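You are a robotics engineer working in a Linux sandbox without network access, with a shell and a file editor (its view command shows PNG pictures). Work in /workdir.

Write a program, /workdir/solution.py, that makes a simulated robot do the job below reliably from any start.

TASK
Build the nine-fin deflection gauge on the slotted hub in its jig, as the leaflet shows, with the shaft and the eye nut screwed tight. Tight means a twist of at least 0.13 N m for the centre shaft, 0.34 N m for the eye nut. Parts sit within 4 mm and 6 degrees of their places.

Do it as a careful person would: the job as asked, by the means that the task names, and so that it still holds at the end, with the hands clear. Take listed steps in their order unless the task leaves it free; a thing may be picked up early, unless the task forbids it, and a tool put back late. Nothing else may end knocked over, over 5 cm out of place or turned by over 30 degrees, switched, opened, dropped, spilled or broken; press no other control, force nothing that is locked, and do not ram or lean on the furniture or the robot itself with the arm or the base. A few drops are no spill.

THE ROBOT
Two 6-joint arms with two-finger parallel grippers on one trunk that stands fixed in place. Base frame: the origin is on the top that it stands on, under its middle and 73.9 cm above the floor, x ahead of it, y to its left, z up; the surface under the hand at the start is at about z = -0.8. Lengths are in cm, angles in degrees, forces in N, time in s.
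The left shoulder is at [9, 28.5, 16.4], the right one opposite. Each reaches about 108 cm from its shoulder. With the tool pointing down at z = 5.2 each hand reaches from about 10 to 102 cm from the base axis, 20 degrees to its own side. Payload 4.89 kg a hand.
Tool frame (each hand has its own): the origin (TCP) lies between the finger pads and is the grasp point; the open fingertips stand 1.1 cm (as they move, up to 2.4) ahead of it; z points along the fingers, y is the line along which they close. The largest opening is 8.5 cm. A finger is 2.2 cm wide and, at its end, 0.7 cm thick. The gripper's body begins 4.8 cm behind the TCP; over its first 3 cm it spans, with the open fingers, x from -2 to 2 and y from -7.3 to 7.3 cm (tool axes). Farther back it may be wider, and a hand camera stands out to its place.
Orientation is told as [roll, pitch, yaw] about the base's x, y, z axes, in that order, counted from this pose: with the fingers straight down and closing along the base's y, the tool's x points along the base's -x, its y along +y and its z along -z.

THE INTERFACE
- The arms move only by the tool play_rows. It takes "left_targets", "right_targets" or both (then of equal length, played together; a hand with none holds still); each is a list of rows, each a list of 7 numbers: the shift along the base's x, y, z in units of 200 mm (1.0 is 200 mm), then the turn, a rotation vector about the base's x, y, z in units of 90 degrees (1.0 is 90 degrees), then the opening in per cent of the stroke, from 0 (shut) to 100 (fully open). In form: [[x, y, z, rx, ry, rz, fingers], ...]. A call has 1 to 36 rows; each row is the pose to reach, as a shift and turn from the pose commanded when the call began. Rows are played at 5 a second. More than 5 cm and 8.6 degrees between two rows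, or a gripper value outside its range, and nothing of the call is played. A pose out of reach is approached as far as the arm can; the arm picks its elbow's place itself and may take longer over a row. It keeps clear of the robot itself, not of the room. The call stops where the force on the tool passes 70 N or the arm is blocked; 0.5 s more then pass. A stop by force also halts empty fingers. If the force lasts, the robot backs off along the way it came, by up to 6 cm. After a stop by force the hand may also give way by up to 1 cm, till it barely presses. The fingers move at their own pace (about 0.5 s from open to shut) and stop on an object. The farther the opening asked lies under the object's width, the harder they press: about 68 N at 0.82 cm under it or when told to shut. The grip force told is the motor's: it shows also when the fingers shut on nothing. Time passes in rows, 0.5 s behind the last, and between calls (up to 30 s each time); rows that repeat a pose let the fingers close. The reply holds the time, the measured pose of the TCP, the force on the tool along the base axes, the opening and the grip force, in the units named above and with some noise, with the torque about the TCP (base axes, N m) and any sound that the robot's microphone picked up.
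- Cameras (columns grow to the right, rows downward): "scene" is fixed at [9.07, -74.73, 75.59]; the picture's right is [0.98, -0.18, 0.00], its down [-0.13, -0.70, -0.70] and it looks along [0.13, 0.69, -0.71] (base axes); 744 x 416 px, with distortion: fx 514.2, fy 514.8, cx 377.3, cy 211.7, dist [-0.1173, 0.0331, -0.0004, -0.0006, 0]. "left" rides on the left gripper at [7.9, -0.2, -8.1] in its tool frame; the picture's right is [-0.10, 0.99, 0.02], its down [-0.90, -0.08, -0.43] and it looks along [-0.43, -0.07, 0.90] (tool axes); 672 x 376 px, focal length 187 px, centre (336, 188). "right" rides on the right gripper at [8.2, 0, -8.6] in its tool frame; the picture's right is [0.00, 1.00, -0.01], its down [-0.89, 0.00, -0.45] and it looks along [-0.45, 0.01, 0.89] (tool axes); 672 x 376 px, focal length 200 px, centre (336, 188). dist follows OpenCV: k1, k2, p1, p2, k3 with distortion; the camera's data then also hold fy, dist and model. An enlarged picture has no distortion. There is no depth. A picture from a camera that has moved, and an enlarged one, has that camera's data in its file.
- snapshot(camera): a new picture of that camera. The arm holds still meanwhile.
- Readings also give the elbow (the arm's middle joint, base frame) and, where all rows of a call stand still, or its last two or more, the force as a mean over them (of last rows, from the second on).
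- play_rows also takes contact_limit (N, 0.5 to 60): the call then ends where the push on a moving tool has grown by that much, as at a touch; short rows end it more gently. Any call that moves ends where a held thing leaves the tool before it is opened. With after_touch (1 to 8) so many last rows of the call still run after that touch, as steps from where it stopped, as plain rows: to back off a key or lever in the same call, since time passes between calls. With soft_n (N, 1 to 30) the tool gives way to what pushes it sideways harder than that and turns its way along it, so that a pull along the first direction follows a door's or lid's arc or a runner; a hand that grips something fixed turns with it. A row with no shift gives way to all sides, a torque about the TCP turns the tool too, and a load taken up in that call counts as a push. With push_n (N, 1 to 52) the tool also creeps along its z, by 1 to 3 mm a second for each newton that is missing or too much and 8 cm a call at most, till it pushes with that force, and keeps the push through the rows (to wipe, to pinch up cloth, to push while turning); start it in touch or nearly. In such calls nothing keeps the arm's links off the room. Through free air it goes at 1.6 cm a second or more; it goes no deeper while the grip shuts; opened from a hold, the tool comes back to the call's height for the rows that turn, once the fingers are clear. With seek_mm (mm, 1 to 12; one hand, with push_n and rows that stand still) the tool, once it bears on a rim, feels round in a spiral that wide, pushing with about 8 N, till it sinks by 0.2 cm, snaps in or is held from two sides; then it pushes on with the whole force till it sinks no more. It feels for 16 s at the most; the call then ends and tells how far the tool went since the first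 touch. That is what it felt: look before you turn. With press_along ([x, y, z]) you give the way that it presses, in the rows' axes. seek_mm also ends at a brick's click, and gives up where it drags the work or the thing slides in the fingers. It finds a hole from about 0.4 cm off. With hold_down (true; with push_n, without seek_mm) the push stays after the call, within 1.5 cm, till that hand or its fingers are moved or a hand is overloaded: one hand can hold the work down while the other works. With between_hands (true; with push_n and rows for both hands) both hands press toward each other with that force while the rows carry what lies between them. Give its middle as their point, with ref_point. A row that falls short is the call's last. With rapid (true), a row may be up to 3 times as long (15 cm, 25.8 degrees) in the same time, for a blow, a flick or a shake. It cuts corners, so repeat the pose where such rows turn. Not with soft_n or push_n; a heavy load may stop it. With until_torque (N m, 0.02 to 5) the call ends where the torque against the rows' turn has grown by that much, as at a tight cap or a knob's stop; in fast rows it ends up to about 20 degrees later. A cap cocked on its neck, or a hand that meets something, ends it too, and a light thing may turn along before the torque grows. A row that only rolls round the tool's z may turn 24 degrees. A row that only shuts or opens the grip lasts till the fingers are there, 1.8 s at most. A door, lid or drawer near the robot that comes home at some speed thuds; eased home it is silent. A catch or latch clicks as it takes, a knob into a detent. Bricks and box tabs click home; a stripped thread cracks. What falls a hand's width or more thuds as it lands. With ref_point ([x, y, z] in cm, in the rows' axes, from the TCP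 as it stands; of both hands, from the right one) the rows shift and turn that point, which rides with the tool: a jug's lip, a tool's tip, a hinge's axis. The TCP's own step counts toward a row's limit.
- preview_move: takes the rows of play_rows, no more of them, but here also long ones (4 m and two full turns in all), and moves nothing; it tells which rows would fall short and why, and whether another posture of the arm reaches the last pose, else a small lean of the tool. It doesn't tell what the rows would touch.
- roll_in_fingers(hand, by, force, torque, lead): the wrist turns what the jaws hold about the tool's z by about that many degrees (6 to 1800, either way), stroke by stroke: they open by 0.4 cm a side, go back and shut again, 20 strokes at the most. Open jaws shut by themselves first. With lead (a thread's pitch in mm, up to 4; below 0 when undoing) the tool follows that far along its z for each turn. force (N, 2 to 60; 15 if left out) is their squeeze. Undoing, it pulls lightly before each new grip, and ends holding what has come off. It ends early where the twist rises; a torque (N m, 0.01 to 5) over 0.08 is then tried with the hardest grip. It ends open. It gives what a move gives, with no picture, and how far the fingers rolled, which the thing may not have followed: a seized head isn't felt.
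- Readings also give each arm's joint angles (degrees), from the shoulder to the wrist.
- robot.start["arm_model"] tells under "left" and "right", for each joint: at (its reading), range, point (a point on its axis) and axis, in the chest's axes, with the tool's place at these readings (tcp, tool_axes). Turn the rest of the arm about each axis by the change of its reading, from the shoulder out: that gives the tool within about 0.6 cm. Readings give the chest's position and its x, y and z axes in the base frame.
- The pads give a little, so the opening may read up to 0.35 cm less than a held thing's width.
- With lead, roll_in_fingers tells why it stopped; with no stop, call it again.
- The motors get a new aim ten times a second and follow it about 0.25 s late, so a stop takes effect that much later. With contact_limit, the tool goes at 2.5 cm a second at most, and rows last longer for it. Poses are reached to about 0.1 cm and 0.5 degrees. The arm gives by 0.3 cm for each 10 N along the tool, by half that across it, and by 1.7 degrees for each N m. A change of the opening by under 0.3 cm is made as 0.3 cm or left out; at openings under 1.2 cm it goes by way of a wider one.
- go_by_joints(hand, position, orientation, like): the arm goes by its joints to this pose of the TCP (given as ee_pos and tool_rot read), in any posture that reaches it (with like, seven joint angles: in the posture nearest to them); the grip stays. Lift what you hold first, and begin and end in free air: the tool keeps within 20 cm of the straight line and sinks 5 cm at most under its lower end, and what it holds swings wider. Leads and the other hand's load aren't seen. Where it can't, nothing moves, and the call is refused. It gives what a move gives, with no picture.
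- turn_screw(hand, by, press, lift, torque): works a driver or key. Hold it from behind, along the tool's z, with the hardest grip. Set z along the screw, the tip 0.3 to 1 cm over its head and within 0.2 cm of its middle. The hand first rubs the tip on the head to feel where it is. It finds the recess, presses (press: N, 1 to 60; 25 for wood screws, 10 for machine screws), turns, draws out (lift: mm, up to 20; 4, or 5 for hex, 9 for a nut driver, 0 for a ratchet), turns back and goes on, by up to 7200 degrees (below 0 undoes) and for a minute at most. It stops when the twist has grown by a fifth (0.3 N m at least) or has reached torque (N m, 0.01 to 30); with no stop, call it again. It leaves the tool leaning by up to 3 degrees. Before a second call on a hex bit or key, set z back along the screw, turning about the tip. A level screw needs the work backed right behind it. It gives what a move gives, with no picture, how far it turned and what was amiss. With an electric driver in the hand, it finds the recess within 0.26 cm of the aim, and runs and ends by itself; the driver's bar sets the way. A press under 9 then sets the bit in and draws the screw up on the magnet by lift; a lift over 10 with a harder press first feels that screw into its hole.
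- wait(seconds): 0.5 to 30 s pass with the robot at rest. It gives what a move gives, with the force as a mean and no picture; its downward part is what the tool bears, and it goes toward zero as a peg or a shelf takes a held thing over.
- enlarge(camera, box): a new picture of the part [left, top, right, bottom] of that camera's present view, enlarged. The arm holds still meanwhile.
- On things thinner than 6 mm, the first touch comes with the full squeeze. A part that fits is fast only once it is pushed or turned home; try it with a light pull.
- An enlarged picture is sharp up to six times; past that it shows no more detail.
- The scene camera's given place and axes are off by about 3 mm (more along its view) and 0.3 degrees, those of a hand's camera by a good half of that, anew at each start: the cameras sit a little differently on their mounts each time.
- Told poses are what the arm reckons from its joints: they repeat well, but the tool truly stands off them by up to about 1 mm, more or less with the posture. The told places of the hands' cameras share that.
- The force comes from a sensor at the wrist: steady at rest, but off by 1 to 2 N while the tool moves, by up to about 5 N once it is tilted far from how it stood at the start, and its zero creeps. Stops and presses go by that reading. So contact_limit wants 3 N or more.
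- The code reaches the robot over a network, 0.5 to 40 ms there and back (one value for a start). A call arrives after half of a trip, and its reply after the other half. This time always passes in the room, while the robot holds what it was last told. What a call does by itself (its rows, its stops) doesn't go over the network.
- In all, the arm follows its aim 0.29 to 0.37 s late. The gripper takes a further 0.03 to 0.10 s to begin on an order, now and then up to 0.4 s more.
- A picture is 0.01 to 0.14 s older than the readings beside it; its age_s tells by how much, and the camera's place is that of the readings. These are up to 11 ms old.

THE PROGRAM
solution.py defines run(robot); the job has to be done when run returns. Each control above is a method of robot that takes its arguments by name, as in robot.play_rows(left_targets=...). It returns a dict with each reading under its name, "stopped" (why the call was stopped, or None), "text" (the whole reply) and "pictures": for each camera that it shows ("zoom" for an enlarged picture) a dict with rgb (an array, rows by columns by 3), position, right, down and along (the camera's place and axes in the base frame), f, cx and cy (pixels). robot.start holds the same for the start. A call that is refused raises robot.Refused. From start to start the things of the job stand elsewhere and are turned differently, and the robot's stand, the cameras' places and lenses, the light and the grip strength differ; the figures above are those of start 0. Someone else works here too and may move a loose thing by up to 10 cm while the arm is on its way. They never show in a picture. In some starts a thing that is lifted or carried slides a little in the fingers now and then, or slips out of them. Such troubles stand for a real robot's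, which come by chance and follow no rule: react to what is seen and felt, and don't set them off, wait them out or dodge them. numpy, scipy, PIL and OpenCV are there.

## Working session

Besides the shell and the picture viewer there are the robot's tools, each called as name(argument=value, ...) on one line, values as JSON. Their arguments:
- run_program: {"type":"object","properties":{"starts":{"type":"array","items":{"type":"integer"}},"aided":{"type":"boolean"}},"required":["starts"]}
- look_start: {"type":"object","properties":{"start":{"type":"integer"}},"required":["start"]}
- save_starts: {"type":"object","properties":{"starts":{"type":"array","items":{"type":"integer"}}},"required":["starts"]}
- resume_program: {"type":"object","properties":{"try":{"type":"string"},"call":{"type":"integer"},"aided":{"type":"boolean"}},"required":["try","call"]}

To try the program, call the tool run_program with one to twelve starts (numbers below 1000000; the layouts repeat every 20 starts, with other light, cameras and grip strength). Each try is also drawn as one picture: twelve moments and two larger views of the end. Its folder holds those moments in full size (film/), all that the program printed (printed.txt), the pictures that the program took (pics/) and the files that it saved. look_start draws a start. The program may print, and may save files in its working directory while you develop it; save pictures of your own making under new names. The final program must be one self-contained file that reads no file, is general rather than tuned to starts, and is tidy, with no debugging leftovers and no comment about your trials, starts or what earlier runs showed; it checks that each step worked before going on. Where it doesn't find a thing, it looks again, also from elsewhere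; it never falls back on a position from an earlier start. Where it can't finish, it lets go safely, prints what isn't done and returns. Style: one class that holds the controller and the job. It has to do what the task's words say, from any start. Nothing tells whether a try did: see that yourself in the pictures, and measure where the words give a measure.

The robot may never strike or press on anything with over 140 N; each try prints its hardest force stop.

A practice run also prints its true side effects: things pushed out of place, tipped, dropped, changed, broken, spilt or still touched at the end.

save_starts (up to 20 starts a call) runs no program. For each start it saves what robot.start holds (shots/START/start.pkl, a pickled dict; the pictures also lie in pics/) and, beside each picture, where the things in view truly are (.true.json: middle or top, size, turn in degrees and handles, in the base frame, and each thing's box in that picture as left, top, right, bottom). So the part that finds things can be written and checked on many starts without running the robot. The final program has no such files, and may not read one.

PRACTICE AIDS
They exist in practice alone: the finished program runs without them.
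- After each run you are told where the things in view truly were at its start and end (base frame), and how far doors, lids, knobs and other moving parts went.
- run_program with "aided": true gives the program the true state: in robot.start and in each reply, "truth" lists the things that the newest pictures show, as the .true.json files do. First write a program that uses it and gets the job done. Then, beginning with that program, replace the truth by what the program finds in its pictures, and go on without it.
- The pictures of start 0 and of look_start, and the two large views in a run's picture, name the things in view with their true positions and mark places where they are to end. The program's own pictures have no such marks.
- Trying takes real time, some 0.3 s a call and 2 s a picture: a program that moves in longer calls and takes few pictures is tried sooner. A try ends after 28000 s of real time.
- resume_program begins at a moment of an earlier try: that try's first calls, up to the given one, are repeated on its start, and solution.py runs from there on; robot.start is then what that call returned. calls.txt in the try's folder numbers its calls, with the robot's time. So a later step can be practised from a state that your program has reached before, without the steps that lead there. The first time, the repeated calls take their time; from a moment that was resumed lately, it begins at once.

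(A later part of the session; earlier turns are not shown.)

```bash
cd /workdir; ls runs | tail -15; cat tmp/tr.sh; cat tmp/lg.sh; tmp/tr.sh 040
```

```text
036_start425
037_start425
038_start425
039_start425
040_start105
040_start430
040_start431
040_start432
040_start433
040_start434
040_start435
040_start436
040_start437
040_start438
040_start439
#!/bin/bash
# tr.sh RUN : troubles in each try
for d in runs/$1_*; do f=$d/log.txt; [ -f $f ] || f=$d/printed.txt; echo "${d##*start}: $(grep -E '^( *[0-9.]+ #[0-9]+ )?(centre shaft|fin|nose cap|brass washer|red collar|eye nut|letting go|first look|Stopped):|passed its limit|Traceback' $f | sed -E 's/^ *[0-9.]+ //; s/ +> play_rows.*passed its/ /' | cut -c1-70 | tr '\n' ';' | cut -c1-600)"; done
#!/bin/bash
# lg.sh DIR from to [width]
awk -v a=$2 -v b=$3 '{n=substr($2,2)+0; if ($2 ~ /^#/ && n>=a && n<=b) print}' runs/$1/log.txt | grep -v 'push on the tool\|has grown\|stock size\|   truth' | cut -c8-${4:-150} | sed 's/  */ /g'
105: 
430: 
431: #136 fin: it isn't where it seemed to be;#150 fin: it isn't where it seemed to be;#576 eye nut: it doesn't go into its seat;#579 letting go: the arm didn't get there;#581 letting go: the arm didn't get there;#584 letting go: the arm didn't get there;#584 Stopped: a hand can't be freed. Not fitted or not tight: 1 eye nu;#586 letting go: the arm didn't get there;#589 letting go: the arm didn't get there;#591 letting go: the arm didn't get there;
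432: #399 eye nut: it isn't where it seemed to be;#415 eye nut: it isn't where it seemed to be;#488 eye nut: it isn't where it seemed to be;#510 eye nut: neither hand can get at it;#573 eye nut: it isn't where it seemed to be;#646 eye nut: it isn't where it seemed to be;#659 eye nut: it isn't where it seemed to be;#729 eye nut: neither hand can get at it;#803 eye nut: it isn't where it seemed to be;#934 eye nut: it isn't where it seemed to be;#935 Stopped: the eye nut failed 10 times. Not fitted or not tight: 1 ;
433: 
434: 
435: 
436: 
437: #324 fin: it isn't on its seat;
438: 
439: 
```

```bash
cd /workdir; cat dev/p5.py
```

```text
# ---------------------------------------------------------------- the controller and the job

PARKED = np.array([0., 10, 72, 0, 0, 0])
# the arm's azimuth and stretch for each view of the bench, and the hand's turn in each round of such views
SURVEY = ((0, 22), (0, 34), (25, 44), (42, 52), (62, 40), (25, 26))
SURVEY_YAWS = (0., 70., -50.)
# the hand's turn, distance and tilt for each view of the hub
CALIBRATION = ((-135, 20, 0), (-45, 20, 0), (45, 20, 0), (135, 20, 0),
               (90, 38, 0), (90, 27, 22), (-90, 27, 22), (-90, 38, 0))
# how much of the shift and of the wrist's turn is done at a route's middle corner, and how far that bulges out
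DETOURS = ((.5, .5, 0), (0, 1, 0), (1, 0, 0), (.5, .5, 10), (.5, .5, -10))
COLLISION, SAG = 4, 3
NO_BALLS, FAR_AWAY = np.zeros((0, 4)), np.array([[0, 0, 999, 0]])
SHAFT_TORQUE, NUT_TORQUE, THREAD_LEAD, THREAD_TRAVEL = .25, .5, .15, .6
ATTEMPTS = 10


class GaugeBuilder:
    """A step that fails raises RuntimeError and is tried again; LookupError ends the job."""

    def __init__(self, robot):
        self.robot, self.now = robot, dict(robot.start)
        self.opening = dict.fromkeys(HANDS, STROKE)
        self.load, self.gripped = dict.fromkeys(HANDS), dict.fromkeys(HANDS)
        self.snags = {hand: [] for hand in HANDS}
        self.error = {hand: np.zeros(9) for hand in HANDS}
        self.camera = {}
        for hand in HANDS:
            p, R = self.pose(hand)
            camera = self.camera[hand] = view_of(robot.start['pictures'][hand], hand, R)
            camera.eye, camera.axes = (camera.eye - p) @ R, R.T @ camera.axes
        self.bench, self.size = -.5, np.ones(3)
        self.built, self.loose, self.fixtures, self.phantoms = [], [], [], []
        self.overviews, self.tried_grasps, self.missed_seats = [], [], []
        self.searches = cycle((SURVEY_YAWS[0], None, *SURVEY_YAWS[1:]))
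        self.room = room_map([], self.bench, [])
        self.origin = self.missed_at = None

    # ------------------------------------------------------------ readings and plain moves

    def call(self, control, **arguments):
        """Works one of the robot's controls, notes the readings and checks that no load has been lost."""
        reply = getattr(self.robot, control)(**arguments)
        self.now.update(reply)
        for hand in HANDS:
            if self.load[hand] and self.width(hand) < .55 * self.gripped[hand]:
                self.missed_at, self.load[hand] = self.pose(hand)[0], None
                raise RuntimeError('it slipped out of the fingers')
        return reply

    def pose(self, hand):
        R = Rotation.from_euler('xyz', self.now[hand + '_tool_rot'], degrees=True).as_matrix() @ FINGERS_DOWN
        return self.now[hand + '_ee_pos'] + self.error[hand][6:], R

    def posture(self, hand):
        return posture(hand, *self.pose(hand))

    def width(self, hand):
        return self.now[hand + '_grip_width']

    def held(self, hand):
        (p, R), load = self.pose(hand), self.load[hand]
        return thing(load.kind, p + R @ load.p, R @ load.R, load.size)

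    def force_at_rest(self, hand):
        return np.array(self.call('wait', seconds=.5)[hand + '_contact_force'])

    def play(self, hand, places, turns, **options):
        """Moves the tool through these poses; tells why it stopped short, if it did."""
        while len(places):
            p, R = self.pose(hand)
            swings = turn_of(turns[:36] @ R.T)
            count = np.r_[norm(swings) > 150, True].argmax()
            fingers = np.full(count, 100 * self.opening[hand] / STROKE)
            rows = np.c_[(places[:count] - p) / 20, swings[:count] / 90, fingers]
            if stopped := self.call('play_rows', **{hand + '_targets': rows.tolist()}, **options)['stopped']:
                return stopped
            if norm(self.pose(hand)[0] - places[count - 1]) > .7:
                raise RuntimeError("the arm didn't get there")
            places, turns = places[count:], turns[count:]
        return None

    def glide(self, hand, p, R=None, pace=ROW_SHIFT, **options):
        """A straight move."""
        start, axes = self.pose(hand)
        swing = np.zeros(3) if R is None else turn_of(R @ axes.T)
        count = int(max(norm(p - start) / pace, norm(swing) / ROW_TURN)) + 1
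        share = np.arange(1, count + 1) / count
        return self.play(hand, start + np.outer(share, p - start), turn(swing, share) @ axes, **options)

    def shift(self, hand, step, **options):
        return self.glide(hand, self.pose(hand)[0] + step, **options)

    def roll(self, hand, angle, sink=0., about=None, **options):
        """Turns the tool clockwise about an upright axis, by default its own."""
        p, R = self.pose(hand)
        about, count = p if about is None else about, int(abs(angle) / ROW_TURN) + 1
        share = np.arange(1, count + 1) / count
        swings = turn(UP, -share * angle)
        return self.play(hand, about + swings @ (p - about) - np.outer(share, sink * UP), swings @ R, **options)

    def grip(self, hand, opening):
        self.opening[hand] = min(opening, STROKE)
        self.shift(hand, 0.)

    # ------------------------------------------------------------ keeping clear

    def crowding(self, hand, q, opening, load=NO_BALLS, spare=None, beside=None, finger_room=.5):
        """For rows of postures, how near the arm comes to anything: 0 is well clear, 1 about touching."""
        arm, load = arm_balls(hand, q, opening, load)
        if beside is None:
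            beside = arm_balls(OTHER[hand], PARKED[None], STROKE)[0][0]
        balls = np.concatenate([arm, load], 1)
        gap = thing_gaps(balls, [part for part in self.built + self.loose + self.fixtures if part is not spare])
        above = balls[..., 2] - balls[..., 3] - self.bench
        above[FINGERS] += 1
        gap = np.minimum(np.minimum(gap, above), gaps(balls, beside) - 2)
        gap[LOWER_ARM] = np.minimum(gap[LOWER_ARM], gaps(arm[LOWER_ARM], STAND))
        gap[:, :arm.shape[1]] = np.minimum(gap[:, :arm.shape[1]], gaps(arm, MAST) - 1)
        own = norm(arm[HAND][:, :, None, :3] - arm[TRUNK][:, None, :, :3]) - arm[TRUNK][:, None, :, 3]
        gap[HAND] = np.minimum(gap[HAND], own.min(2) - arm[HAND][..., 3] - 2.5)
        wanted = np.full(gap.shape, 2.)
        wanted[FINGERS] = finger_room
        known = np.clip(1 - gap / wanted, 0, 1) ** 2 + 6 * np.maximum(-gap, 0)
        free = room_gaps(self.room, balls)
        free[ELBOW] = np.minimum(free[ELBOW], ELBOW_ROOM - abs(arm[ELBOW][..., 1]) - arm[ELBOW][..., 3])
        unknown = np.maximum(2.5 - free, 0) ** 1.5 / 8
        snagged = sum(2 * np.exp(-norm((q - snag) / (12, 6, 6, 20, 20, 60)) ** 2) for snag in self.snags[hand])
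        return known.max(1) + unknown.max(1) + snagged + 50 * barred(q)

    def approach_cost(self, hand, p, R, opening, rises=(0, 4, 9, 15), **options):
        """For each pose, the crowding on coming straight down to it."""
        q = posture(hand, p, R)[:, None] + np.outer(rises, (0, 0, 1, 0, 0, 0))
        return self.crowding(hand, q.reshape(-1, 6), opening, **options).reshape(len(p), -1).max(1)

    def arm(self, hand):
        return arm_balls(hand, self.posture(hand)[None], self.width(hand))[0][0]

    def route(self, hand, goal):
        """Rows of postures to the goal: up, across and down, as low and as straight as is clear."""
        start = self.posture(hand)
        load = load_balls(self.load[hand], SAG) if self.load[hand] else NO_BALLS
        crowding = partial(self.crowding, hand, opening=max(self.width(hand), self.opening[hand]),
                           beside=self.arm(OTHER[hand]))
        given, options = crowding(np.array([start, goal])).max(), []
        lowest = min((max if self.load[hand] else min)(start[2], goal[2]), 45)
        for (shifted, turned, bulge), height in product(DETOURS, np.arange(lowest, 60, 2.5)):
            ends = np.array([start, goal])
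            ends[:, 2] = np.maximum(ends[:, 2], height)
            corner = ends[0] + np.repeat([shifted, turned], 3) * (ends[1] - ends[0]) + (0, bulge, 0, 0, 0, 0)
            straight = (shifted, turned, bulge) == DETOURS[0]
            across = through(hand, *ends) if straight else through(hand, ends[0], corner, ends[1])
            up, down = through(hand, start, ends[0]), through(hand, ends[1], goal)
            worst = max(crowding(across, load=load, finger_room=2).max(), crowding(np.r_[up, down]).max() - given)
            options.append((worst + height / 200 + .15 * (not straight), np.r_[up, across, down]))
            if worst < .01:
                break
        cost, q = min(options, key=lambda option: option[0])
        if cost > COLLISION + given:
            raise RuntimeError('there is no clear way')
        return q

    def lift_clear(self, hand):
        self.shift(hand, max(43 - self.pose(hand)[0][2], 0) * UP)

    def bring_round(self, hand):
        """Brings an arm that reaches backward over its shoulder into the posture that routes are planned for."""
        for _ in range(4):
            first = self.now[hand + '_joint angles'][0]
            q = np.array([[first * INWARD[hand], 12, 60, 0, 0, 0]])
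            if abs(wrap(q[0, 0] - self.posture(hand)[0])) < 10:
                return
            self.lift_clear(hand)
            lean, bend = arm_angles(q)[:, 0].tolist()
            self.call('go_by_joints', hand=hand, position=poses(hand, q)[0][0].tolist(),
                      orientation=[0, 0, first * INWARD[hand]], like=[first, lean, 0, bend, lean + bend, 90, 0])
        raise RuntimeError("the arm can't be brought round")

    def travel(self, hand, goal):
        """Goes to a posture, feeling its way where the room isn't known to be clear or a missing part may be.

        Where the arm is held up, it backs off, and the spot is shunned from then on.
        """
        self.bring_round(hand)
        q, load = self.route(hand, goal), self.load[hand]
        arm, carried = arm_balls(hand, q, self.width(hand), load_balls(load, SAG) if load else NO_BALLS)
        low = np.concatenate([arm[HAND], carried], 1)[..., 2].min(1) < self.bench + CAP_TOP * self.size[2] + 4
        rising = np.diff(q[:, 2], append=0) > .01
        doubtful = (room_gaps(self.room, arm[HAND]).min(1) < 0) | (low & ~rising & any(map(self.lacking, PARTS)))
        try:
            for slowly, rows in groupby(range(len(q)), ndimage.binary_dilation(doubtful).item):
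                if self.play(hand, *poses(hand, q[list(rows)]), **({'contact_limit': 12} if slowly else {})):
                    raise RuntimeError('the arm was stopped on its way')
        except (RuntimeError, self.robot.Refused):
            if self.load[hand] is load:
                row = norm(q - self.posture(hand)).argmin()
                self.snags[hand].append(q[min(row + 1, len(q) - 1)])
                self.glide(hand, *(path[max(row - 1, 0)] for path in poses(hand, q)), pace=1)
            raise

    def go(self, hand, p, R):
        self.travel(hand, posture(hand, p, R))

    def parked(self, hand):
        return abs(self.posture(hand) - PARKED).max() < 2

    def park(self, hand):
        if not self.parked(hand):
            self.travel(hand, PARKED)

    def make_ready(self):
        """Lifts both hands and parks them, the one that is farther out of the way first."""
        for hand in HANDS:
            self.lift_clear(hand)
        for hand in sorted(HANDS, key=lambda hand: self.posture(hand)[0] * INWARD[hand]):
            self.park(hand)

    # ------------------------------------------------------------ looking

    def picture(self, hand, box=None):
        """A view from the hand's camera, enlarged if a box is given, with what the robot covers marked."""
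        if box is None:
            picture = self.call('snapshot', camera=hand)['pictures'][hand]
        else:
            picture = self.call('enlarge', camera=hand, box=[float(edge) for edge in box])['pictures']['zoom']
        view = view_of(picture, hand, self.pose(hand)[1])
        remount(view, self.error[hand])
        balls = np.concatenate([self.arm('left'), self.arm('right'), STAND])
        view.blind = balls[norm(balls[:, :3] - view.eye) > balls[:, 3] + 1]
        view.unblocked = unblocked(view)
        return view

    def zoom(self, hand, points, margin):
        """An enlarged picture that shows these points and this much round them."""
        camera, (p, R) = self.camera[hand], self.pose(hand)
        points, full = (points - p) @ R, np.array(camera.rgb.shape[1::-1])
        pixels, spare = project(camera, points), margin * camera.f / norm(points - camera.eye)[:, None]
        low, high = (pixels - spare).min(0), (pixels + spare).max(0)
        half = full / 2 * np.clip(((high - low) / full).max(), 1 / 6, 1 / 1.5)
        centre = np.clip((low + high) / 2, half, full - half)
        return self.picture(hand, np.r_[centre - half, centre + half])

    def look_at(self, hand, part, margin=2.):
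        return self.zoom(hand, at(part, DRAWINGS[part.kind].box), margin)

    def overview(self, hand):
        view = self.picture(hand)
        view.wood = bare_wood(view, self.bench)
        self.overviews.append(view)

    def map_room(self):
        self.room = room_map(self.overviews, self.bench, self.built + self.loose + self.fixtures)

    def survey(self, yaw=0.):
        """Views of the whole bench from high above."""
        views, self.overviews = [], []
        for hand in HANDS:
            self.park(OTHER[hand])
            self.opening[hand] = STROKE
            for azimuth, stretch in SURVEY:
                self.travel(hand, np.array([azimuth * INWARD[hand], stretch, 40, 0, 0, (yaw - azimuth) * INWARD[hand]]))
                self.overview(hand)
                views += [self.picture(hand, (207, top, 465, top + 144)) for top in (0, 90, 170)[:2 + (stretch > 30)]]
        return views

    def stand_off(self, hand, point, sights, nearest=14., spare=None):
        """Brings the camera where it sees the point from another side than along these sight lines."""
        self.park(OTHER[hand])
        now, options = self.posture(hand), []
        R = np.array([downward(yaw, tilt) for yaw in np.arange(0., 360, 30) for tilt in (0., 14.)])
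        for distance in nearest + np.array([0, 7, 14, 22]):
            p = point - distance * R[:, :, 2]
            q, line = posture(hand, p, R), self.camera[hand].eye - distance * UP
            beam = np.c_[distance * UP + np.outer(np.arange(5, 20, 2), unit(line)), np.zeros(8)]
            cost = (2 * self.crowding(hand, q, STROKE, finger_room=2) + distance / 80 + abs(q[:, 5] - now[5]) / 900
                    + np.minimum(self.crowding(hand, q, STROKE, beam, spare), 1) / 2)
            for sight in sights:
                cost += np.exp(-(norm(R @ unit(line) - unit(sight)) / .4) ** 2)
            options.append((cost.min(), q[cost.argmin()]))
        self.opening[hand] = STROKE
        self.travel(hand, min(options, key=lambda option: option[0])[1])
< truncated lines 282-496 >
...other is not part]
        if lies(part):
            self.draw_out(hand, way.back)
        else:
            self.shift(hand, 3.5 * way.back, pace=1)
        return hand

    def plan_meeting(self, giver):
        """The giver's posture at which the other hand can best take its load by the top, and that hand's turn."""
        taker, load, options = OTHER[giver], self.load[giver], []
        spot = free_spot(load)
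        for x, y, z, rise, swing in product((24, 33, 42), (-12, 0, 12), (30, 38), (25, 40, 55), (-25, 0, 25)):
            axis = unit(heading(90. * INWARD[giver] + swing) + np.tan(np.radians(rise)) * UP)
            R = frame(axis, -UP) @ frame(load.R[:, 2], UP).T
            p = (x, y, z) - R @ at(load, spot[0])
            part = thing(load.kind, p + R @ load.p, R @ load.R, load.size)
            ahead = np.cross(axis, UP) if load.kind == 'shaft' else part.R[:, 0]
            over_gauge = norm((p - self.built[0].p) * LEVEL) < 11
            for side in (1, -1):
                way = holding(part, spot, frame(-axis, side * ahead), axis)
                cost = z / 100 + .3 * over_gauge + .3 * (side < 0 and load.kind == 'fin')
                options.append((cost, posture(giver, p, R), posture(giver, p - 8 * R[:, 2], R),
                                posture(taker, way.p, way.R), posture(taker, way.hover, way.R)))
        cost, *postures = map(np.array, zip(*options))
        for hand, q, balls in zip((giver, giver, taker, taker), postures, (load_balls(load, 0), *[NO_BALLS] * 3)):
            cost += self.crowding(hand, q, 6, balls, beside=FAR_AWAY) + ((q[:, 3:] / (110, 80, 300)) ** 4).sum(1)
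        return postures[0][cost.argmin()], poses(taker, postures[2][cost.argmin()][None])[1][0]

    def hand_over(self, giver):
        """Passes a part that was taken lying to the other hand, which takes it by its top."""
        taker, (meeting, axes) = OTHER[giver], self.plan_meeting(giver)
        self.travel(giver, meeting)
        spot, part = free_spot(self.load[giver]), self.held(giver)
        views = [self.look_at(giver, part, 1.3)]
        part = sighted(part, views, self.pose(giver)[1], [.2, .05, .05, 2, 2, 6])
        way = holding(part, spot, axes, -axes[:, 2])
        self.opening[taker] = way.opening + .6
        self.go(taker, way.hover, axes)
        part = sighted(part, views + [self.look_at(taker, part, 1.8)], axes, [.2, .2, .1, 2, 1, 3])
        ahead = axes[:, 0] if part.kind == 'shaft' else part.R[:, 0] * np.sign(part.R[:, 0] @ axes[:, 0])
        way = holding(part, spot, frame(-part.R[:, 2], ahead), part.R[:, 2])
        self.glide(taker, way.hover - way.back, way.R)
        if self.glide(taker, way.p, way.R, pace=.4, contact_limit=5):
            raise RuntimeError('the hands met')
        load = self.shut_on(taker, part, way.width)
        self.load[giver], self.load[taker] = None, load
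        self.grip(giver, self.width(giver) + 2)
        self.shift(giver, -8 * self.pose(giver)[1][:, 2], pace=2)
        self.park(giver)
        return taker

    def realign(self, hand, seat):
        """Measures the hub, which has some play in its jig, and moves what is built and the seat with it."""
        mark = next((part for part in self.built if part.kind == 'cap'), self.built[0])
        others = [part for part in self.built if part is not mark] + [self.held(hand)]
        pieces = cut([self.look_at(hand, mark, .5)], mark, .5)
        start = search([moved(mark, R=turn(UP, yaw)) for yaw in ((-3., 0., 3.) if mark.kind == 'hub' else (0.,))],
                       pieces, lattice(.4, .08), .08, others)
        seen = fit(start, pieces, [.3, .3, 0, 0, 0, 3 * (mark.kind == 'hub')], .2, others)
        if likeness(seen, pieces, others=others)[0] < .35:
            return seat
        R = seen.R @ mark.R.T
        *self.built, seat = (thing(part.kind, seen.p + R @ (part.p - mark.p), R @ part.R, part.size)
                             for part in self.built + [seat])
        return seat

    def lower(self, hand, goal, free, limit=7, back=UP):
        """Goes down till the load bears; tells how far short of the goal that is."""
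        self.shift(hand, ((goal - self.pose(hand)[0]) @ back - .45) * back, pace=.28, contact_limit=limit)
        push = self.force_at_rest(hand) - free
        self.shift(hand, np.clip(push * (.015, .015, .03), -.3, .6))
        return (self.pose(hand)[0] - goal) @ back

    def insert(self, hand, seat, depth):
        """Lowers the held part into its seat, feeling round for it if it stops high.

        As the part may have slid in the fingers, the rim's height is then felt beside the seat.
        """
        p, R = carrying(self.load[hand], seat)
        free, rim, lift = self.force_at_rest(hand), depth, min(depth, TAB_HEIGHT * self.size[2]) + .3
        for offset in (0, .7 * seat.R[:, 1], *sorted(lattice(.45, .2), key=norm)):
            self.glide(hand, (p + offset) * LEVEL + self.pose(hand)[0][2] * UP, R)
            short = self.lower(hand, p, free)
            if short < .25:
                return
            if short < rim - min(.45, depth / 2):
                self.lower(hand, p, free, 12)
                return
            self.shift(hand, lift * UP, pace=1)
            rim, lift = short, .25
        raise RuntimeError("it doesn't go into its seat")

    def place(self, hand, seat):
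        """Sets the held part on the gauge and starts it on its thread, if it has one; gives its true seat."""
        p, R = carrying(self.load[hand], seat)
        depth = PARTS[seat.kind].depth * self.size[2]
        self.go(hand, p + (depth + 1.8 + SAG * (seat.kind in LYING)) * UP, R)
        if seat.kind != 'cap':
            seat = self.realign(hand, seat)
        self.insert(hand, seat, depth)
        if seat.kind in THREADED:
            self.roll(hand, 60, .08, seat.p, until_torque=.15)
            seat.R = frame(UP, self.held(hand).R[:, 0])
        return seat

    def release(self, hand, spread):
        """Opens the fingers by this much and lifts them off the part."""
        top = top_of(self.held(hand)) if self.load[hand] else self.pose(hand)[0][2] + 4
        self.load[hand] = None
        self.grip(hand, self.width(hand) + spread)
        self.shift(hand, max(top + 4.5 - self.pose(hand)[0][2], 3) * UP, pace=1.5)

    def reach_over(self, spot, opening):
        """Brings the lower hand down, open, over the part that was fitted last."""
        part, hand = self.built[-1], min(HANDS, key=lambda hand: self.pose(hand)[0][2])
        way = min((holding(part, spot, frame(-UP, side * part.R[:, 0]), UP) for side in (1, -1)),
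                  key=lambda way: abs(posture(hand, way.p, way.R)[5] - 20))
        self.opening[hand] = opening
        self.go(hand, way.hover, way.R)
        if self.glide(hand, way.p, way.R, pace=.4, contact_limit=6) and self.pose(hand)[0][2] > way.p[2] + .4:
            raise RuntimeError('the fingers met something beside it')
        return hand, way

    def twist(self, hand):
        return self.call('wait', seconds=.5)[hand + '_torque'][2]

    def nip_up(self, hand, slack):
        """Turns on in small steps; tells whether the twist at rest came up to the nut's torque."""
        for _ in range(24):
            self.roll(hand, 1.5)
            if self.twist(hand) - slack > NUT_TORQUE:
                return True
        return False

    def sits(self, hand, seat):
        """Whether pictures show the part on its seat; one that they show off it counts as loose."""
        point, views = middle_of(seat) * LEVEL + top_of(seat) * UP, []
        sights = [self.pose(hand)[1] @ (self.camera[hand].eye - 14 * UP)]
        for askew in (False, False, True):
            self.stand_off(hand, point, sights + [view.eye - point for view in views])
            views.append(self.look_at(hand, seat, 1.5))
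            seen, score = seen_on(seat, views, [part for part in self.built if part is not seat], askew)
            off, plain = middle_of(seen) - middle_of(seat), score > .42
            if plain and norm(off * LEVEL) < .45 and -.9 < off[2] < .6:
                return True
        self.loose += [seen] if plain else []
        return False

    def let_go(self):
        """Frees both hands: an empty one backs off, and a held part goes back where it came from."""
        for hand in sorted(HANDS, key=lambda hand: bool(self.load[hand])):
            p, R = self.pose(hand)
            if self.load[hand]:
                home, load = self.origin, self.load[hand]
                if lies(home) and load.R[2, 2] < -.8:
                    home = self.standing_room(hand, load)
                self.park(OTHER[hand])
                p, R = carrying(load, home)
                self.go(hand, p + 6 * UP, R)
                self.glide(hand, p + 5.5 * UP, R)
                self.lower(hand, p, self.force_at_rest(hand))
                self.release(hand, 1.2)
                self.loose.append(home)
            elif p[2] < 45:
                if not self.opening[hand]:
                    self.grip(hand, self.width(hand) + .8)
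                if self.crowding(hand, posture(hand, p - 6 * R[:, 2], R)[None], self.width(hand))[0] < COLLISION:
                    self.shift(hand, -6 * R[:, 2], pace=1.5)

    def standing_room(self, hand, load):
        """Where a part that is held by its top can be stood: a fin in an empty slot of a rack."""
        if load.kind == 'fin':
            homes = [thing('fin', rack.p, rack.R, rack.size) for rack in self.fixtures if rack.kind == 'rack']
        else:
            homes = [thing(load.kind, middle_of(self.origin) * LEVEL + self.bench * UP, R, load.size)
                     for R in turn(UP, np.arange(12) * 30.)]
        p, R = map(np.array, zip(*(carrying(load, home) for home in homes)))
        return homes[self.approach_cost(hand, p, R, STANDING[load.kind][2]).argmin()]

    # ------------------------------------------------------------ the job

    def fetch(self, kind):
        """Gets one part into a hand that holds it by its top; gives that hand."""
        hand = self.pick(self.locate(kind))
        return self.hand_over(hand) if lies(self.origin) else hand

    def mount(self, kind):
        """Fetches one part and fits it; one that slips out over its seat may have fallen into it."""
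        hand = self.fetch(kind)
        seat = self.best_seat(hand, self.load[hand])[1]
        try:
            seat = self.place(hand, seat)
        except RuntimeError:
            if self.load[hand] or norm((self.missed_at - middle_of(seat)) * LEVEL) > 4:
                raise
        self.missed_at = seat.p
        self.release(hand, .75 if kind == 'fin' else 1.6)
        if not self.sits(hand, seat):
            self.missed_seats.append(seat)
            raise RuntimeError("it isn't on its seat")
        self.built.append(seat)
        self.phantoms, self.missed_at = [], None

    def tighten_shaft(self):
        """Takes the shaft by its thick part and rolls it down its thread until it is tight."""
        hand, _ = self.reach_over(((0, 0, SHAFT_HEIGHT), 6.5, 2.55), 4.5)
        for _ in range(4):
            reply = self.call('roll_in_fingers', hand=hand, by=1800, force=20,
                              torque=SHAFT_TORQUE, lead=10 * THREAD_LEAD)
            if 'rose to the torque asked' in str(reply['stopped']):
                return self.finish_screw(hand)
        raise RuntimeError("it doesn't come tight")

    def tighten_nut(self):
        """Turns the nut down half a turn at a time, and the last of the way in small steps."""
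        nut, (hand, way) = self.built[-1], self.reach_over(STANDING['nut'], 6.2)
        for _ in range(16):
            free, slack = self.force_at_rest(hand), self.now[hand + '_torque'][2]
            self.shut_on(hand, nut, way.width)
            self.shift(hand, np.clip(.012 * (self.force_at_rest(hand) - free) * LEVEL, -.2, .2))
            stroke = self.posture(hand)[5] + 90
            try:
                if self.roll(hand, stroke, stroke / 360 * THREAD_LEAD, until_torque=.15) and self.nip_up(hand, slack):
                    break
            finally:
                nut.R = frame(UP, self.pose(hand)[1][:, 0])
            self.grip(hand, 6.2)
            if self.posture(hand)[5] < -15:
                self.roll(hand, -180)
        else:
            raise RuntimeError("it doesn't come tight")
        self.finish_screw(hand)

    def finish_screw(self, hand):
        """Lets go of the part that was tightened, and checks that it has gone down its thread."""
        self.release(hand, 1.6)
        self.built[-1] = moved(self.built[-1], -THREAD_TRAVEL * self.size[2] * UP)
        if not self.sits(hand, self.built[-1]):
            raise LookupError(f"the {PARTS[self.built.pop().kind].name} is tight but not down on its seat")

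    def persevere(self, name, step, *arguments):
        """Does a step, freeing the hands and starting it afresh whenever it fails."""
        for _ in range(ATTEMPTS):
            try:
                return step(*arguments)
            except (RuntimeError, ValueError, cv2.error, self.robot.Refused) as trouble:
                print(f'{name}: {trouble}')
                self.free_hands()
        raise LookupError(f'the {name} failed {ATTEMPTS} times')

    def free_hands(self):
        for _ in range(3):
            try:
                return self.let_go()
            except (RuntimeError, self.robot.Refused) as trouble:
                print(f'letting go: {trouble}')
        raise LookupError("a hand can't be freed")

    def prepare(self):
        """Finds the hub, the fixtures, the parts and whatever else stands about."""
        self.make_ready()
        views = self.find_hub()
        self.fixtures = find_fixtures(views, self.built[0], self.bench)
        self.take_stock(views)
        if fins := [part for part in self.loose if part.kind == 'fin' and not lies(part)]:
            tall = stature(views, fins, self.bench)
            for part in self.built + self.loose + self.fixtures:
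                part.size[2] = self.size[2] = tall
        self.map_room()

    def run(self):
        left = list(ORDER)
        try:
            self.persevere('first look', self.prepare)
            for kind in ORDER:
                self.persevere(PARTS[kind].name, self.mount, kind)
                if kind in THREADED:
                    self.persevere(PARTS[kind].name, self.tighten_shaft if kind == 'shaft' else self.tighten_nut)
                left.remove(kind)
            print('The gauge is built, with the shaft and the eye nut tight.')
        except LookupError as trouble:
            undone = ', '.join(f'{left.count(kind)} {PARTS[kind].name}' for kind in dict.fromkeys(left))
            print(f'Stopped: {trouble}. Not fitted or not tight: {undone}.')
            with suppress(LookupError):
                self.free_hands()
        for hand in HANDS:
            with suppress(RuntimeError, self.robot.Refused):
                self.park(hand)


def run(robot):
    GaugeBuilder(robot).run()
```

```bash
cd /workdir; sed -n 280,500p dev/p5.py
```

```text
        self.opening[hand] = STROKE
        self.travel(hand, min(options, key=lambda option: option[0])[1])

    def calibrate(self, hand, hub):
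        """Learns how this hand's camera sits from all-round views of the hub; gives the hub and the views."""
        self.park(OTHER[hand])
        azimuth, views = posture(hand, hub.p, FINGERS_DOWN)[0], []
        for yaw, distance, tilt in CALIBRATION:
            R = downward(azimuth + yaw, tilt)
            q = posture(hand, hub.p - distance * R[:, 2], R)
            if self.crowding(hand, q[None], STROKE)[0] < 1:
                self.travel(hand, q)
                views.append(self.zoom(hand, hub.p[None], 7))
        self.error[hand], hub = calibration(views, hub, self.error[hand])
        return hub, views

    def find_hub(self):
        """Finds the hub, and by it the cameras' errors, the bench's height and the parts' size."""
        for yaw in SURVEY_YAWS:
            views = self.survey(yaw)
            self.map_room()
            for guess in hub_candidates(views)[:1]:
                guesses = [thing('hub', guess.p, guess.R, (wide, wide, 1)) for wide in np.arange(.8, 1.12, .03)]
                hub = search(guesses, nearest_pieces(views, guess, 2, 3), lattice(1.4, .2), .2)
                try:
                    (right, close), (left, _) = (self.calibrate(hand, hub) for hand in HANDS[::-1])
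                except RuntimeError:
                    continue
                hub = thing('hub', (left.p + right.p) / 2, right.R, (left.size + right.size) / 2)
                hub.size[2] = (right.p[2] - bench_height(close, right.p - HUB_HEIGHT * UP, 1.6)) / HUB_HEIGHT
                self.error['left'][6:], self.error['right'][6:] = hub.p - left.p, hub.p - right.p
                self.built, self.size, self.bench = [hub], hub.size, hub.p[2] - HUB_HEIGHT * hub.size[2]
                for view in views + self.overviews:
                    remount(view, self.error[view.hand])
                return views
        raise LookupError("the slotted hub isn't to be seen")

    def lacking(self, kind):
        """How many parts of this kind are neither fitted nor held nor known to rest somewhere."""
        known = [*self.built, *self.loose, *self.load.values()]
        return ORDER.count(kind) - sum(part.kind == kind for part in known if part)

    def take_stock(self, views, least=.6):
        """Looks in these views for every part whose place isn't known."""
        for kind in ('cap', 'collar', 'shaft', 'fin', 'nut', 'washer'):
            if self.lacking(kind):
                batches = sightings(views, kind, self.size, self.bench, self.built + self.loose, self.free_seats(kind))
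                for part in likeliest(batches, self.lacking(kind), self.phantoms, least):
                    self.loose.append(part)
                    if kind == 'fin' and upright(part) and part.p[2] < self.bench + RACK_HEIGHT / 2:
                        self.fixtures.append(thing('rack', part.p, frame(UP, part.R[:, 0]), part.size))

    def look_round(self, place):
        """Views of the bench round a place, from all sides."""
        point, views = place * LEVEL + (self.bench + 4) * UP, []
        hand = min(HANDS, key=lambda hand: norm(point - SHOULDER[hand]))
        for _ in range(ALL_ROUND):
            self.stand_off(hand, point, [view.eye - point for view in views], 32)
            views.append(self.zoom(hand, point[None], 19))
        return views

    def search_further(self):
        """Looks for the missing parts in another way each time: over the whole bench, or round the gauge."""
        if (yaw := next(self.searches)) is None:
            self.take_stock(self.look_round(self.built[0].p), .8)
        else:
            self.take_stock(self.survey(yaw))
            self.map_room()

    def locate(self, kind):
        """The part of this kind to take next; looks again, and from elsewhere, if none is known."""
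        if self.missed_at is not None:
            place, self.missed_at = self.missed_at, None
            self.take_stock(self.look_round(place), .92)
        searched = 0
        while not (parts := [part for part in self.loose if part.kind == kind]):
            if searched > len(SURVEY_YAWS):
                raise LookupError(f'no {PARTS[kind].name} is to be seen within reach')
            self.search_further()
            searched += 1
        return min(parts, key=self.precedence)

    def precedence(self, part):
        """A fallen part goes first where the fingers get at it freely, and otherwise last."""
        tries = len(self.tries_at(part))
        if part.kind == 'fin' and not upright(part):
            tries += -1.5 if any(way.crowding < 1.3 for way in self.grasps_in_reach(part)) else 5
        return tries, norm(part.p - self.built[0].p)

    def tries_at(self, part):
        return [way for way in self.tried_grasps
                if way.part.kind == part.kind and norm(middle_of(way.part) - middle_of(part)) < 2]

    def give_up(self, part, why):
        """Stops believing in a part, so that it is looked for anew."""
        self.loose = [other for other in self.loose if other is not part]
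        self.phantoms.append(part)
        raise RuntimeError(why)

    def examine(self, part, views, reach):
        """Measures a loose part anew, and gives it up if the newest view doesn't show it there."""
        loose = [other for other in self.loose if other is not part]
        seen, score = measure(part, views, self.built + loose, reach)
        latest = likeness(seen, cut(views[-1:], seen, .5), lattice(.2, .1), self.built + loose).max()
        if score < .32 + .8 * lent_likeness(seen) or latest < .5 * score:
            self.missed_at = part.p
            self.give_up(part, "it isn't where it seemed to be")
        self.loose = loose + [seen]
        return seen

    # ------------------------------------------------------------ handling

    def free_seats(self, kind):
        """The places on the gauge for a part of this kind, one for each slot's direction."""
        hub = self.built[0]
        seats = [thing(kind, hub.p + R @ (PARTS[kind].seat * hub.size), R, hub.size)
                 for R in turn(UP, np.arange(9) * 40.) @ hub.R]
        return [seat for seat in seats
                if not any(part.kind == kind and norm(part.p - seat.p) < .7 for part in self.built)]

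    def best_seat(self, hand, load):
        """The cost and the place of the best seat; slots that are awkward for the other hand go first."""
        seats = self.free_seats(load.kind)
        p, R = map(np.array, zip(*(carrying(load, seat) for seat in seats)))
        cost = self.approach_cost(hand, p, R, STANDING[load.kind][2], rises=(1, 4, 8), finger_room=.2)
        if load.kind == 'fin':
            cost += [COLLISION * overlaps(seat, self.loose) + overlaps(seat, self.missed_seats) for seat in seats]
            cost -= abs(posture(OTHER[hand], p, R)[:, 5]) / 2000
        else:
            cost += abs(posture(hand, p, R)[:, 5] - (90 if load.kind == 'nut' else .5 * self.posture(hand)[5])) / 500
        return cost.min(), seats[cost.argmin()]

    def grasps_in_reach(self, part):
        """The grasps of the part that either hand can come down to."""
        for hand in HANDS:
            for opening, (*ways,) in groupby(grasps(part, self.bench), lambda way: way.opening):
                p, R = np.array([way.p for way in ways]), np.array([way.R for way in ways])
                crowdings = self.approach_cost(hand, p, R, opening, spare=part)
                for way, q, crowding in zip(ways, posture(hand, p, R), crowdings):
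                    way.hand, way.crowding = hand, crowding
                    way.cost += crowding + abs(q[5]) / 1500 + (q[1] / 110) ** 2
                    if crowding < COLLISION:
                        yield way

    def plan_grasp(self, part):
        """The hand and the grasp that keep clearest of everything and differ from those that failed."""
        ways, resting = list(self.grasps_in_reach(part)), {hand: self.parked(hand) for hand in HANDS}
        if not ways:
            self.give_up(part, 'neither hand can get at it')
        for way in ways:
            way.cost += .1 * resting[way.hand] + sum(.3 + 2 * np.exp(-difference(old, way) ** 2)
                                                     for old in self.tries_at(part) if old.hand == way.hand)
            if part.kind == 'fin' and not lies(part):
                way.cost += self.best_seat(way.hand, in_tool(part, way.p, way.R))[0]
        return min(ways, key=lambda way: way.cost)

    def shut_on(self, hand, part, width):
        """Shuts the fingers and gives the part as they hold it, if they stop at its width."""
        load = in_tool(part, *self.pose(hand))
        self.grip(hand, 0)
        if not max(width - .45, .2) < self.width(hand) < width + .3:
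            self.grip(hand, max(width, self.width(hand)) + 1.5)
            raise RuntimeError("the fingers didn't close on it")
        self.gripped[hand] = self.width(hand)
        return load

    def descend(self, way):
        """Brings the open fingers down round the part; at a low part, till they touch what it lies on."""
        hand, growth = way.hand, fingertip(way.width) - fingertip(way.opening)
        self.glide(hand, way.hover - 1.5 * way.back, way.R, pace=1)
        if flat(way.part) or lies(way.part):
            self.glide(hand, way.p + way.back, way.R, pace=.35, contact_limit=5)
            short = self.lower(hand, way.p - growth * way.back, self.force_at_rest(hand), 4, way.back)
            self.shift(hand, (max(growth, -short * (not lies(way.part))) - .02) * way.back)
        else:
            touched = self.glide(hand, way.p, way.R, pace=.35, contact_limit=5)
            short = (self.pose(hand)[0] - way.p) @ way.back
            if touched:
                self.shift(hand, (.3 + growth) * way.back)
        if short > (.5 if way.part.kind in THREADED and lies(way.part) else .35):
            raise RuntimeError('the fingers met something beside it')

    def draw_out(self, hand, back):
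        """Raises a part that was lying, first moving it out from under whatever overhangs it."""
        self.shift(hand, 1.2 * back, pace=.4, contact_limit=12)
        (p, R), steps = self.pose(hand), lattice(7.5, 1.5)
        paths = np.array([steps / 3, steps / 1.5] + [steps + rise * UP for rise in (0, 1.5, 3, 4.5, 6, 8, 11, 15)])
        q = posture(hand, (p + paths).reshape(-1, 3), R)
        cost = self.crowding(hand, q, self.width(hand), load_balls(self.load[hand], 0)).reshape(len(paths), -1)
        for step in (steps[(cost.max(0) + cost.mean(0) + norm(steps) / 20).argmin()], 2.5 * UP):
            self.shift(hand, step, pace=.5, contact_limit=12)

    def pick(self, part):
        """Looks at the part from several sides, takes it and lifts it; gives the hand that has it."""
        if len(tries := self.tries_at(part)) % 4 == 3:
            self.tried_grasps.append(tries[-1])
            self.missed_at = part.p
            self.give_up(part, "it can't be taken from there")
        way, views = self.plan_grasp(part), []
        hand, point = way.hand, middle_of(part) * LEVEL + top_of(part) * UP
        for _ in range(1 + lies(part)):
            sights = [way.R @ (self.camera[hand].eye - 8 * UP)] + [view.eye - point for view in views]
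            self.stand_off(hand, point, sights, spare=part)
            views.append(self.look_at(hand, part))
        part = self.examine(part, views, 1.2)
        plan = self.plan_grasp(part)
        hand = plan.hand
        self.tried_grasps.append(plan)
        self.park(OTHER[hand])
        self.opening[hand] = plan.opening
        self.go(hand, plan.hover, plan.R)
        part = self.examine(part, views + [self.look_at(hand, part, 1.)], .36)
        way = min(grasps(part, self.bench), key=lambda way: difference(way, plan) + way.cost / 100)
        way.hand = hand
        self.descend(way)
        self.load[hand], self.origin = self.shut_on(hand, way.part, way.width), way.part
        self.loose = [other for other in self.loose if other is not part]
        if lies(part):
            self.draw_out(hand, way.back)
        else:
            self.shift(hand, 3.5 * way.back, pace=1)
```

```bash
cd /workdir; tmp/lg.sh 040_start431 425 600 190 | head -150
```

```text
#425 lower short 0.20 push [ 0.1 -0.6 0.8]
#429 sits 0.76 collar at [41.85 -0.77 21.95] tilt 0.2 yaw -13
#429 sits True [ 0. -0.07 -0.03]
#429 MOUNT nut 14 cpu 117
#429 plan right cost 0.14 [ -31. 28. 2. -0. 0. -104.] cam -1.0
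#433 measure 0.61 nut at [ 37.71 -44.82 0.8 ] tilt 100.1 yaw -135
#433 plan right cost 0.14 [ -31. 28. 2. -0. 0. -104.] cam -1.0
#436 measure 0.53 nut at [ 37.74 -44.82 0.77] tilt 102.5 yaw -137
#442 lower short -0.08 push [ 0.2 -0.1 0.7]
#444 shut 4.65 of 4.45 [0.2, -0.4, 1.0] 44.1
#447 meeting [ 53.77 34.33 30.78 -52.13 8.91 6.86]
#450 sight 0.22 nut at [23.74 11.48 29.55] tilt 49.5 yaw 66
#452 sight 0.26 nut at [24.02 11.3 29.58] tilt 50.2 yaw 66
#455 shut 1.05 of 0.95 [-2.0, 3.1, 1.7] 43.6
#460 realign 0.61 cap at [41.81 -0.69 19.01] tilt 0.0 yaw 27
#460 moved [-0.04 0.01 -0. ] q [-36. 54. 33. -0. -0. 82.] held nut at [41.81 -0.68 31.5 ] tilt 0.1 yaw -134
#465 lower short 1.26 push [-0.9 0.4 1.9]
#470 lower short 1.25 push [-0.7 0.2 1.4]
#475 lower short 1.24 push [-0.6 1. 1.8]
#480 lower short 1.23 push [-0.6 0.1 1.2]
#485 lower short 1.16 push [-1.1 -0.3 1. ]
#490 lower short 1.25 push [-0.8 0.2 1.7]
#495 lower short 1.27 push [-1.9 0.5 1.2]
#500 lower short 1.19 push [-1.2 -0.2 1.2]
#505 lower short 1.18 push [-1.3 0. 0.9]
#510 lower short 1.25 push [-0.7 0. 1.6]
#515 lower short 1.26 push [ 0.2 -0.1 2. ]
#520 lower short 1.18 push [-0.6 -0.7 1.8]
#525 lower short 1.19 push [-0.5 -0.5 1.7]
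#530 lower short 1.26 push [-0.9 0. 1.4]
#535 lower short 1.27 push [-0.7 -0.1 1.3]
#540 lower short 1.17 push [-0.7 -0.7 2.4]
#545 lower short 1.22 push [-0.9 0. 2. ]
#550 lower short 1.18 push [-0.1 -0.7 1.4]
#555 lower short 1.25 push [-0.5 -0.1 1.1]
#560 lower short 1.22 push [-0.4 -0.7 1.6]
#565 lower short 1.27 push [-0.5 -0.8 0.9]
#570 lower short 1.25 push [-0.7 -0.1 2.5]
#575 lower short 1.24 push [-1.1 -0.9 1.9]
#576 eye nut: it doesn't go into its seat
#579 > play_rows ['left hand out of reach, approached as far as the arm can: row 1 (row 1: joint 3 at its end (1 is at the shoulder); short by 1.8 cm']
#579 letting go: the arm didn't get there
#580 > play_rows ['left hand out of reach, approached as far as the arm can: row 5 (row 5: joint 3 at its end (1 is at the shoulder); short by 1.7 cm']
#581 letting go: the arm didn't get there
#584 > play_rows ['left hand out of reach, approached as far as the arm can: row 1 (row 1: joint 3 at its end (1 is at the shoulder); short by 1.7 cm']
#584 letting go: the arm didn't get there
#584 Stopped: a hand can't be freed. Not fitted or not tight: 1 eye nut.
#585 > play_rows ['left hand out of reach, approached as far as the arm can: row 5 (row 5: joint 3 at its end (1 is at the shoulder); short by 1.8 cm']
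#586 letting go: the arm didn't get there
#589 > play_rows ['left hand out of reach, approached as far as the arm can: row 1 (row 1: joint 3 at its end (1 is at the shoulder); short by 1.7 cm']
#589 letting go: the arm didn't get there
#590 > play_rows ['left hand out of reach, approached as far as the arm can: row 5 (row 5: joint 3 at its end (1 is at the shoulder); short by 1.7 cm']
#591 letting go: the arm didn't get there
#592 END cpu 119
```

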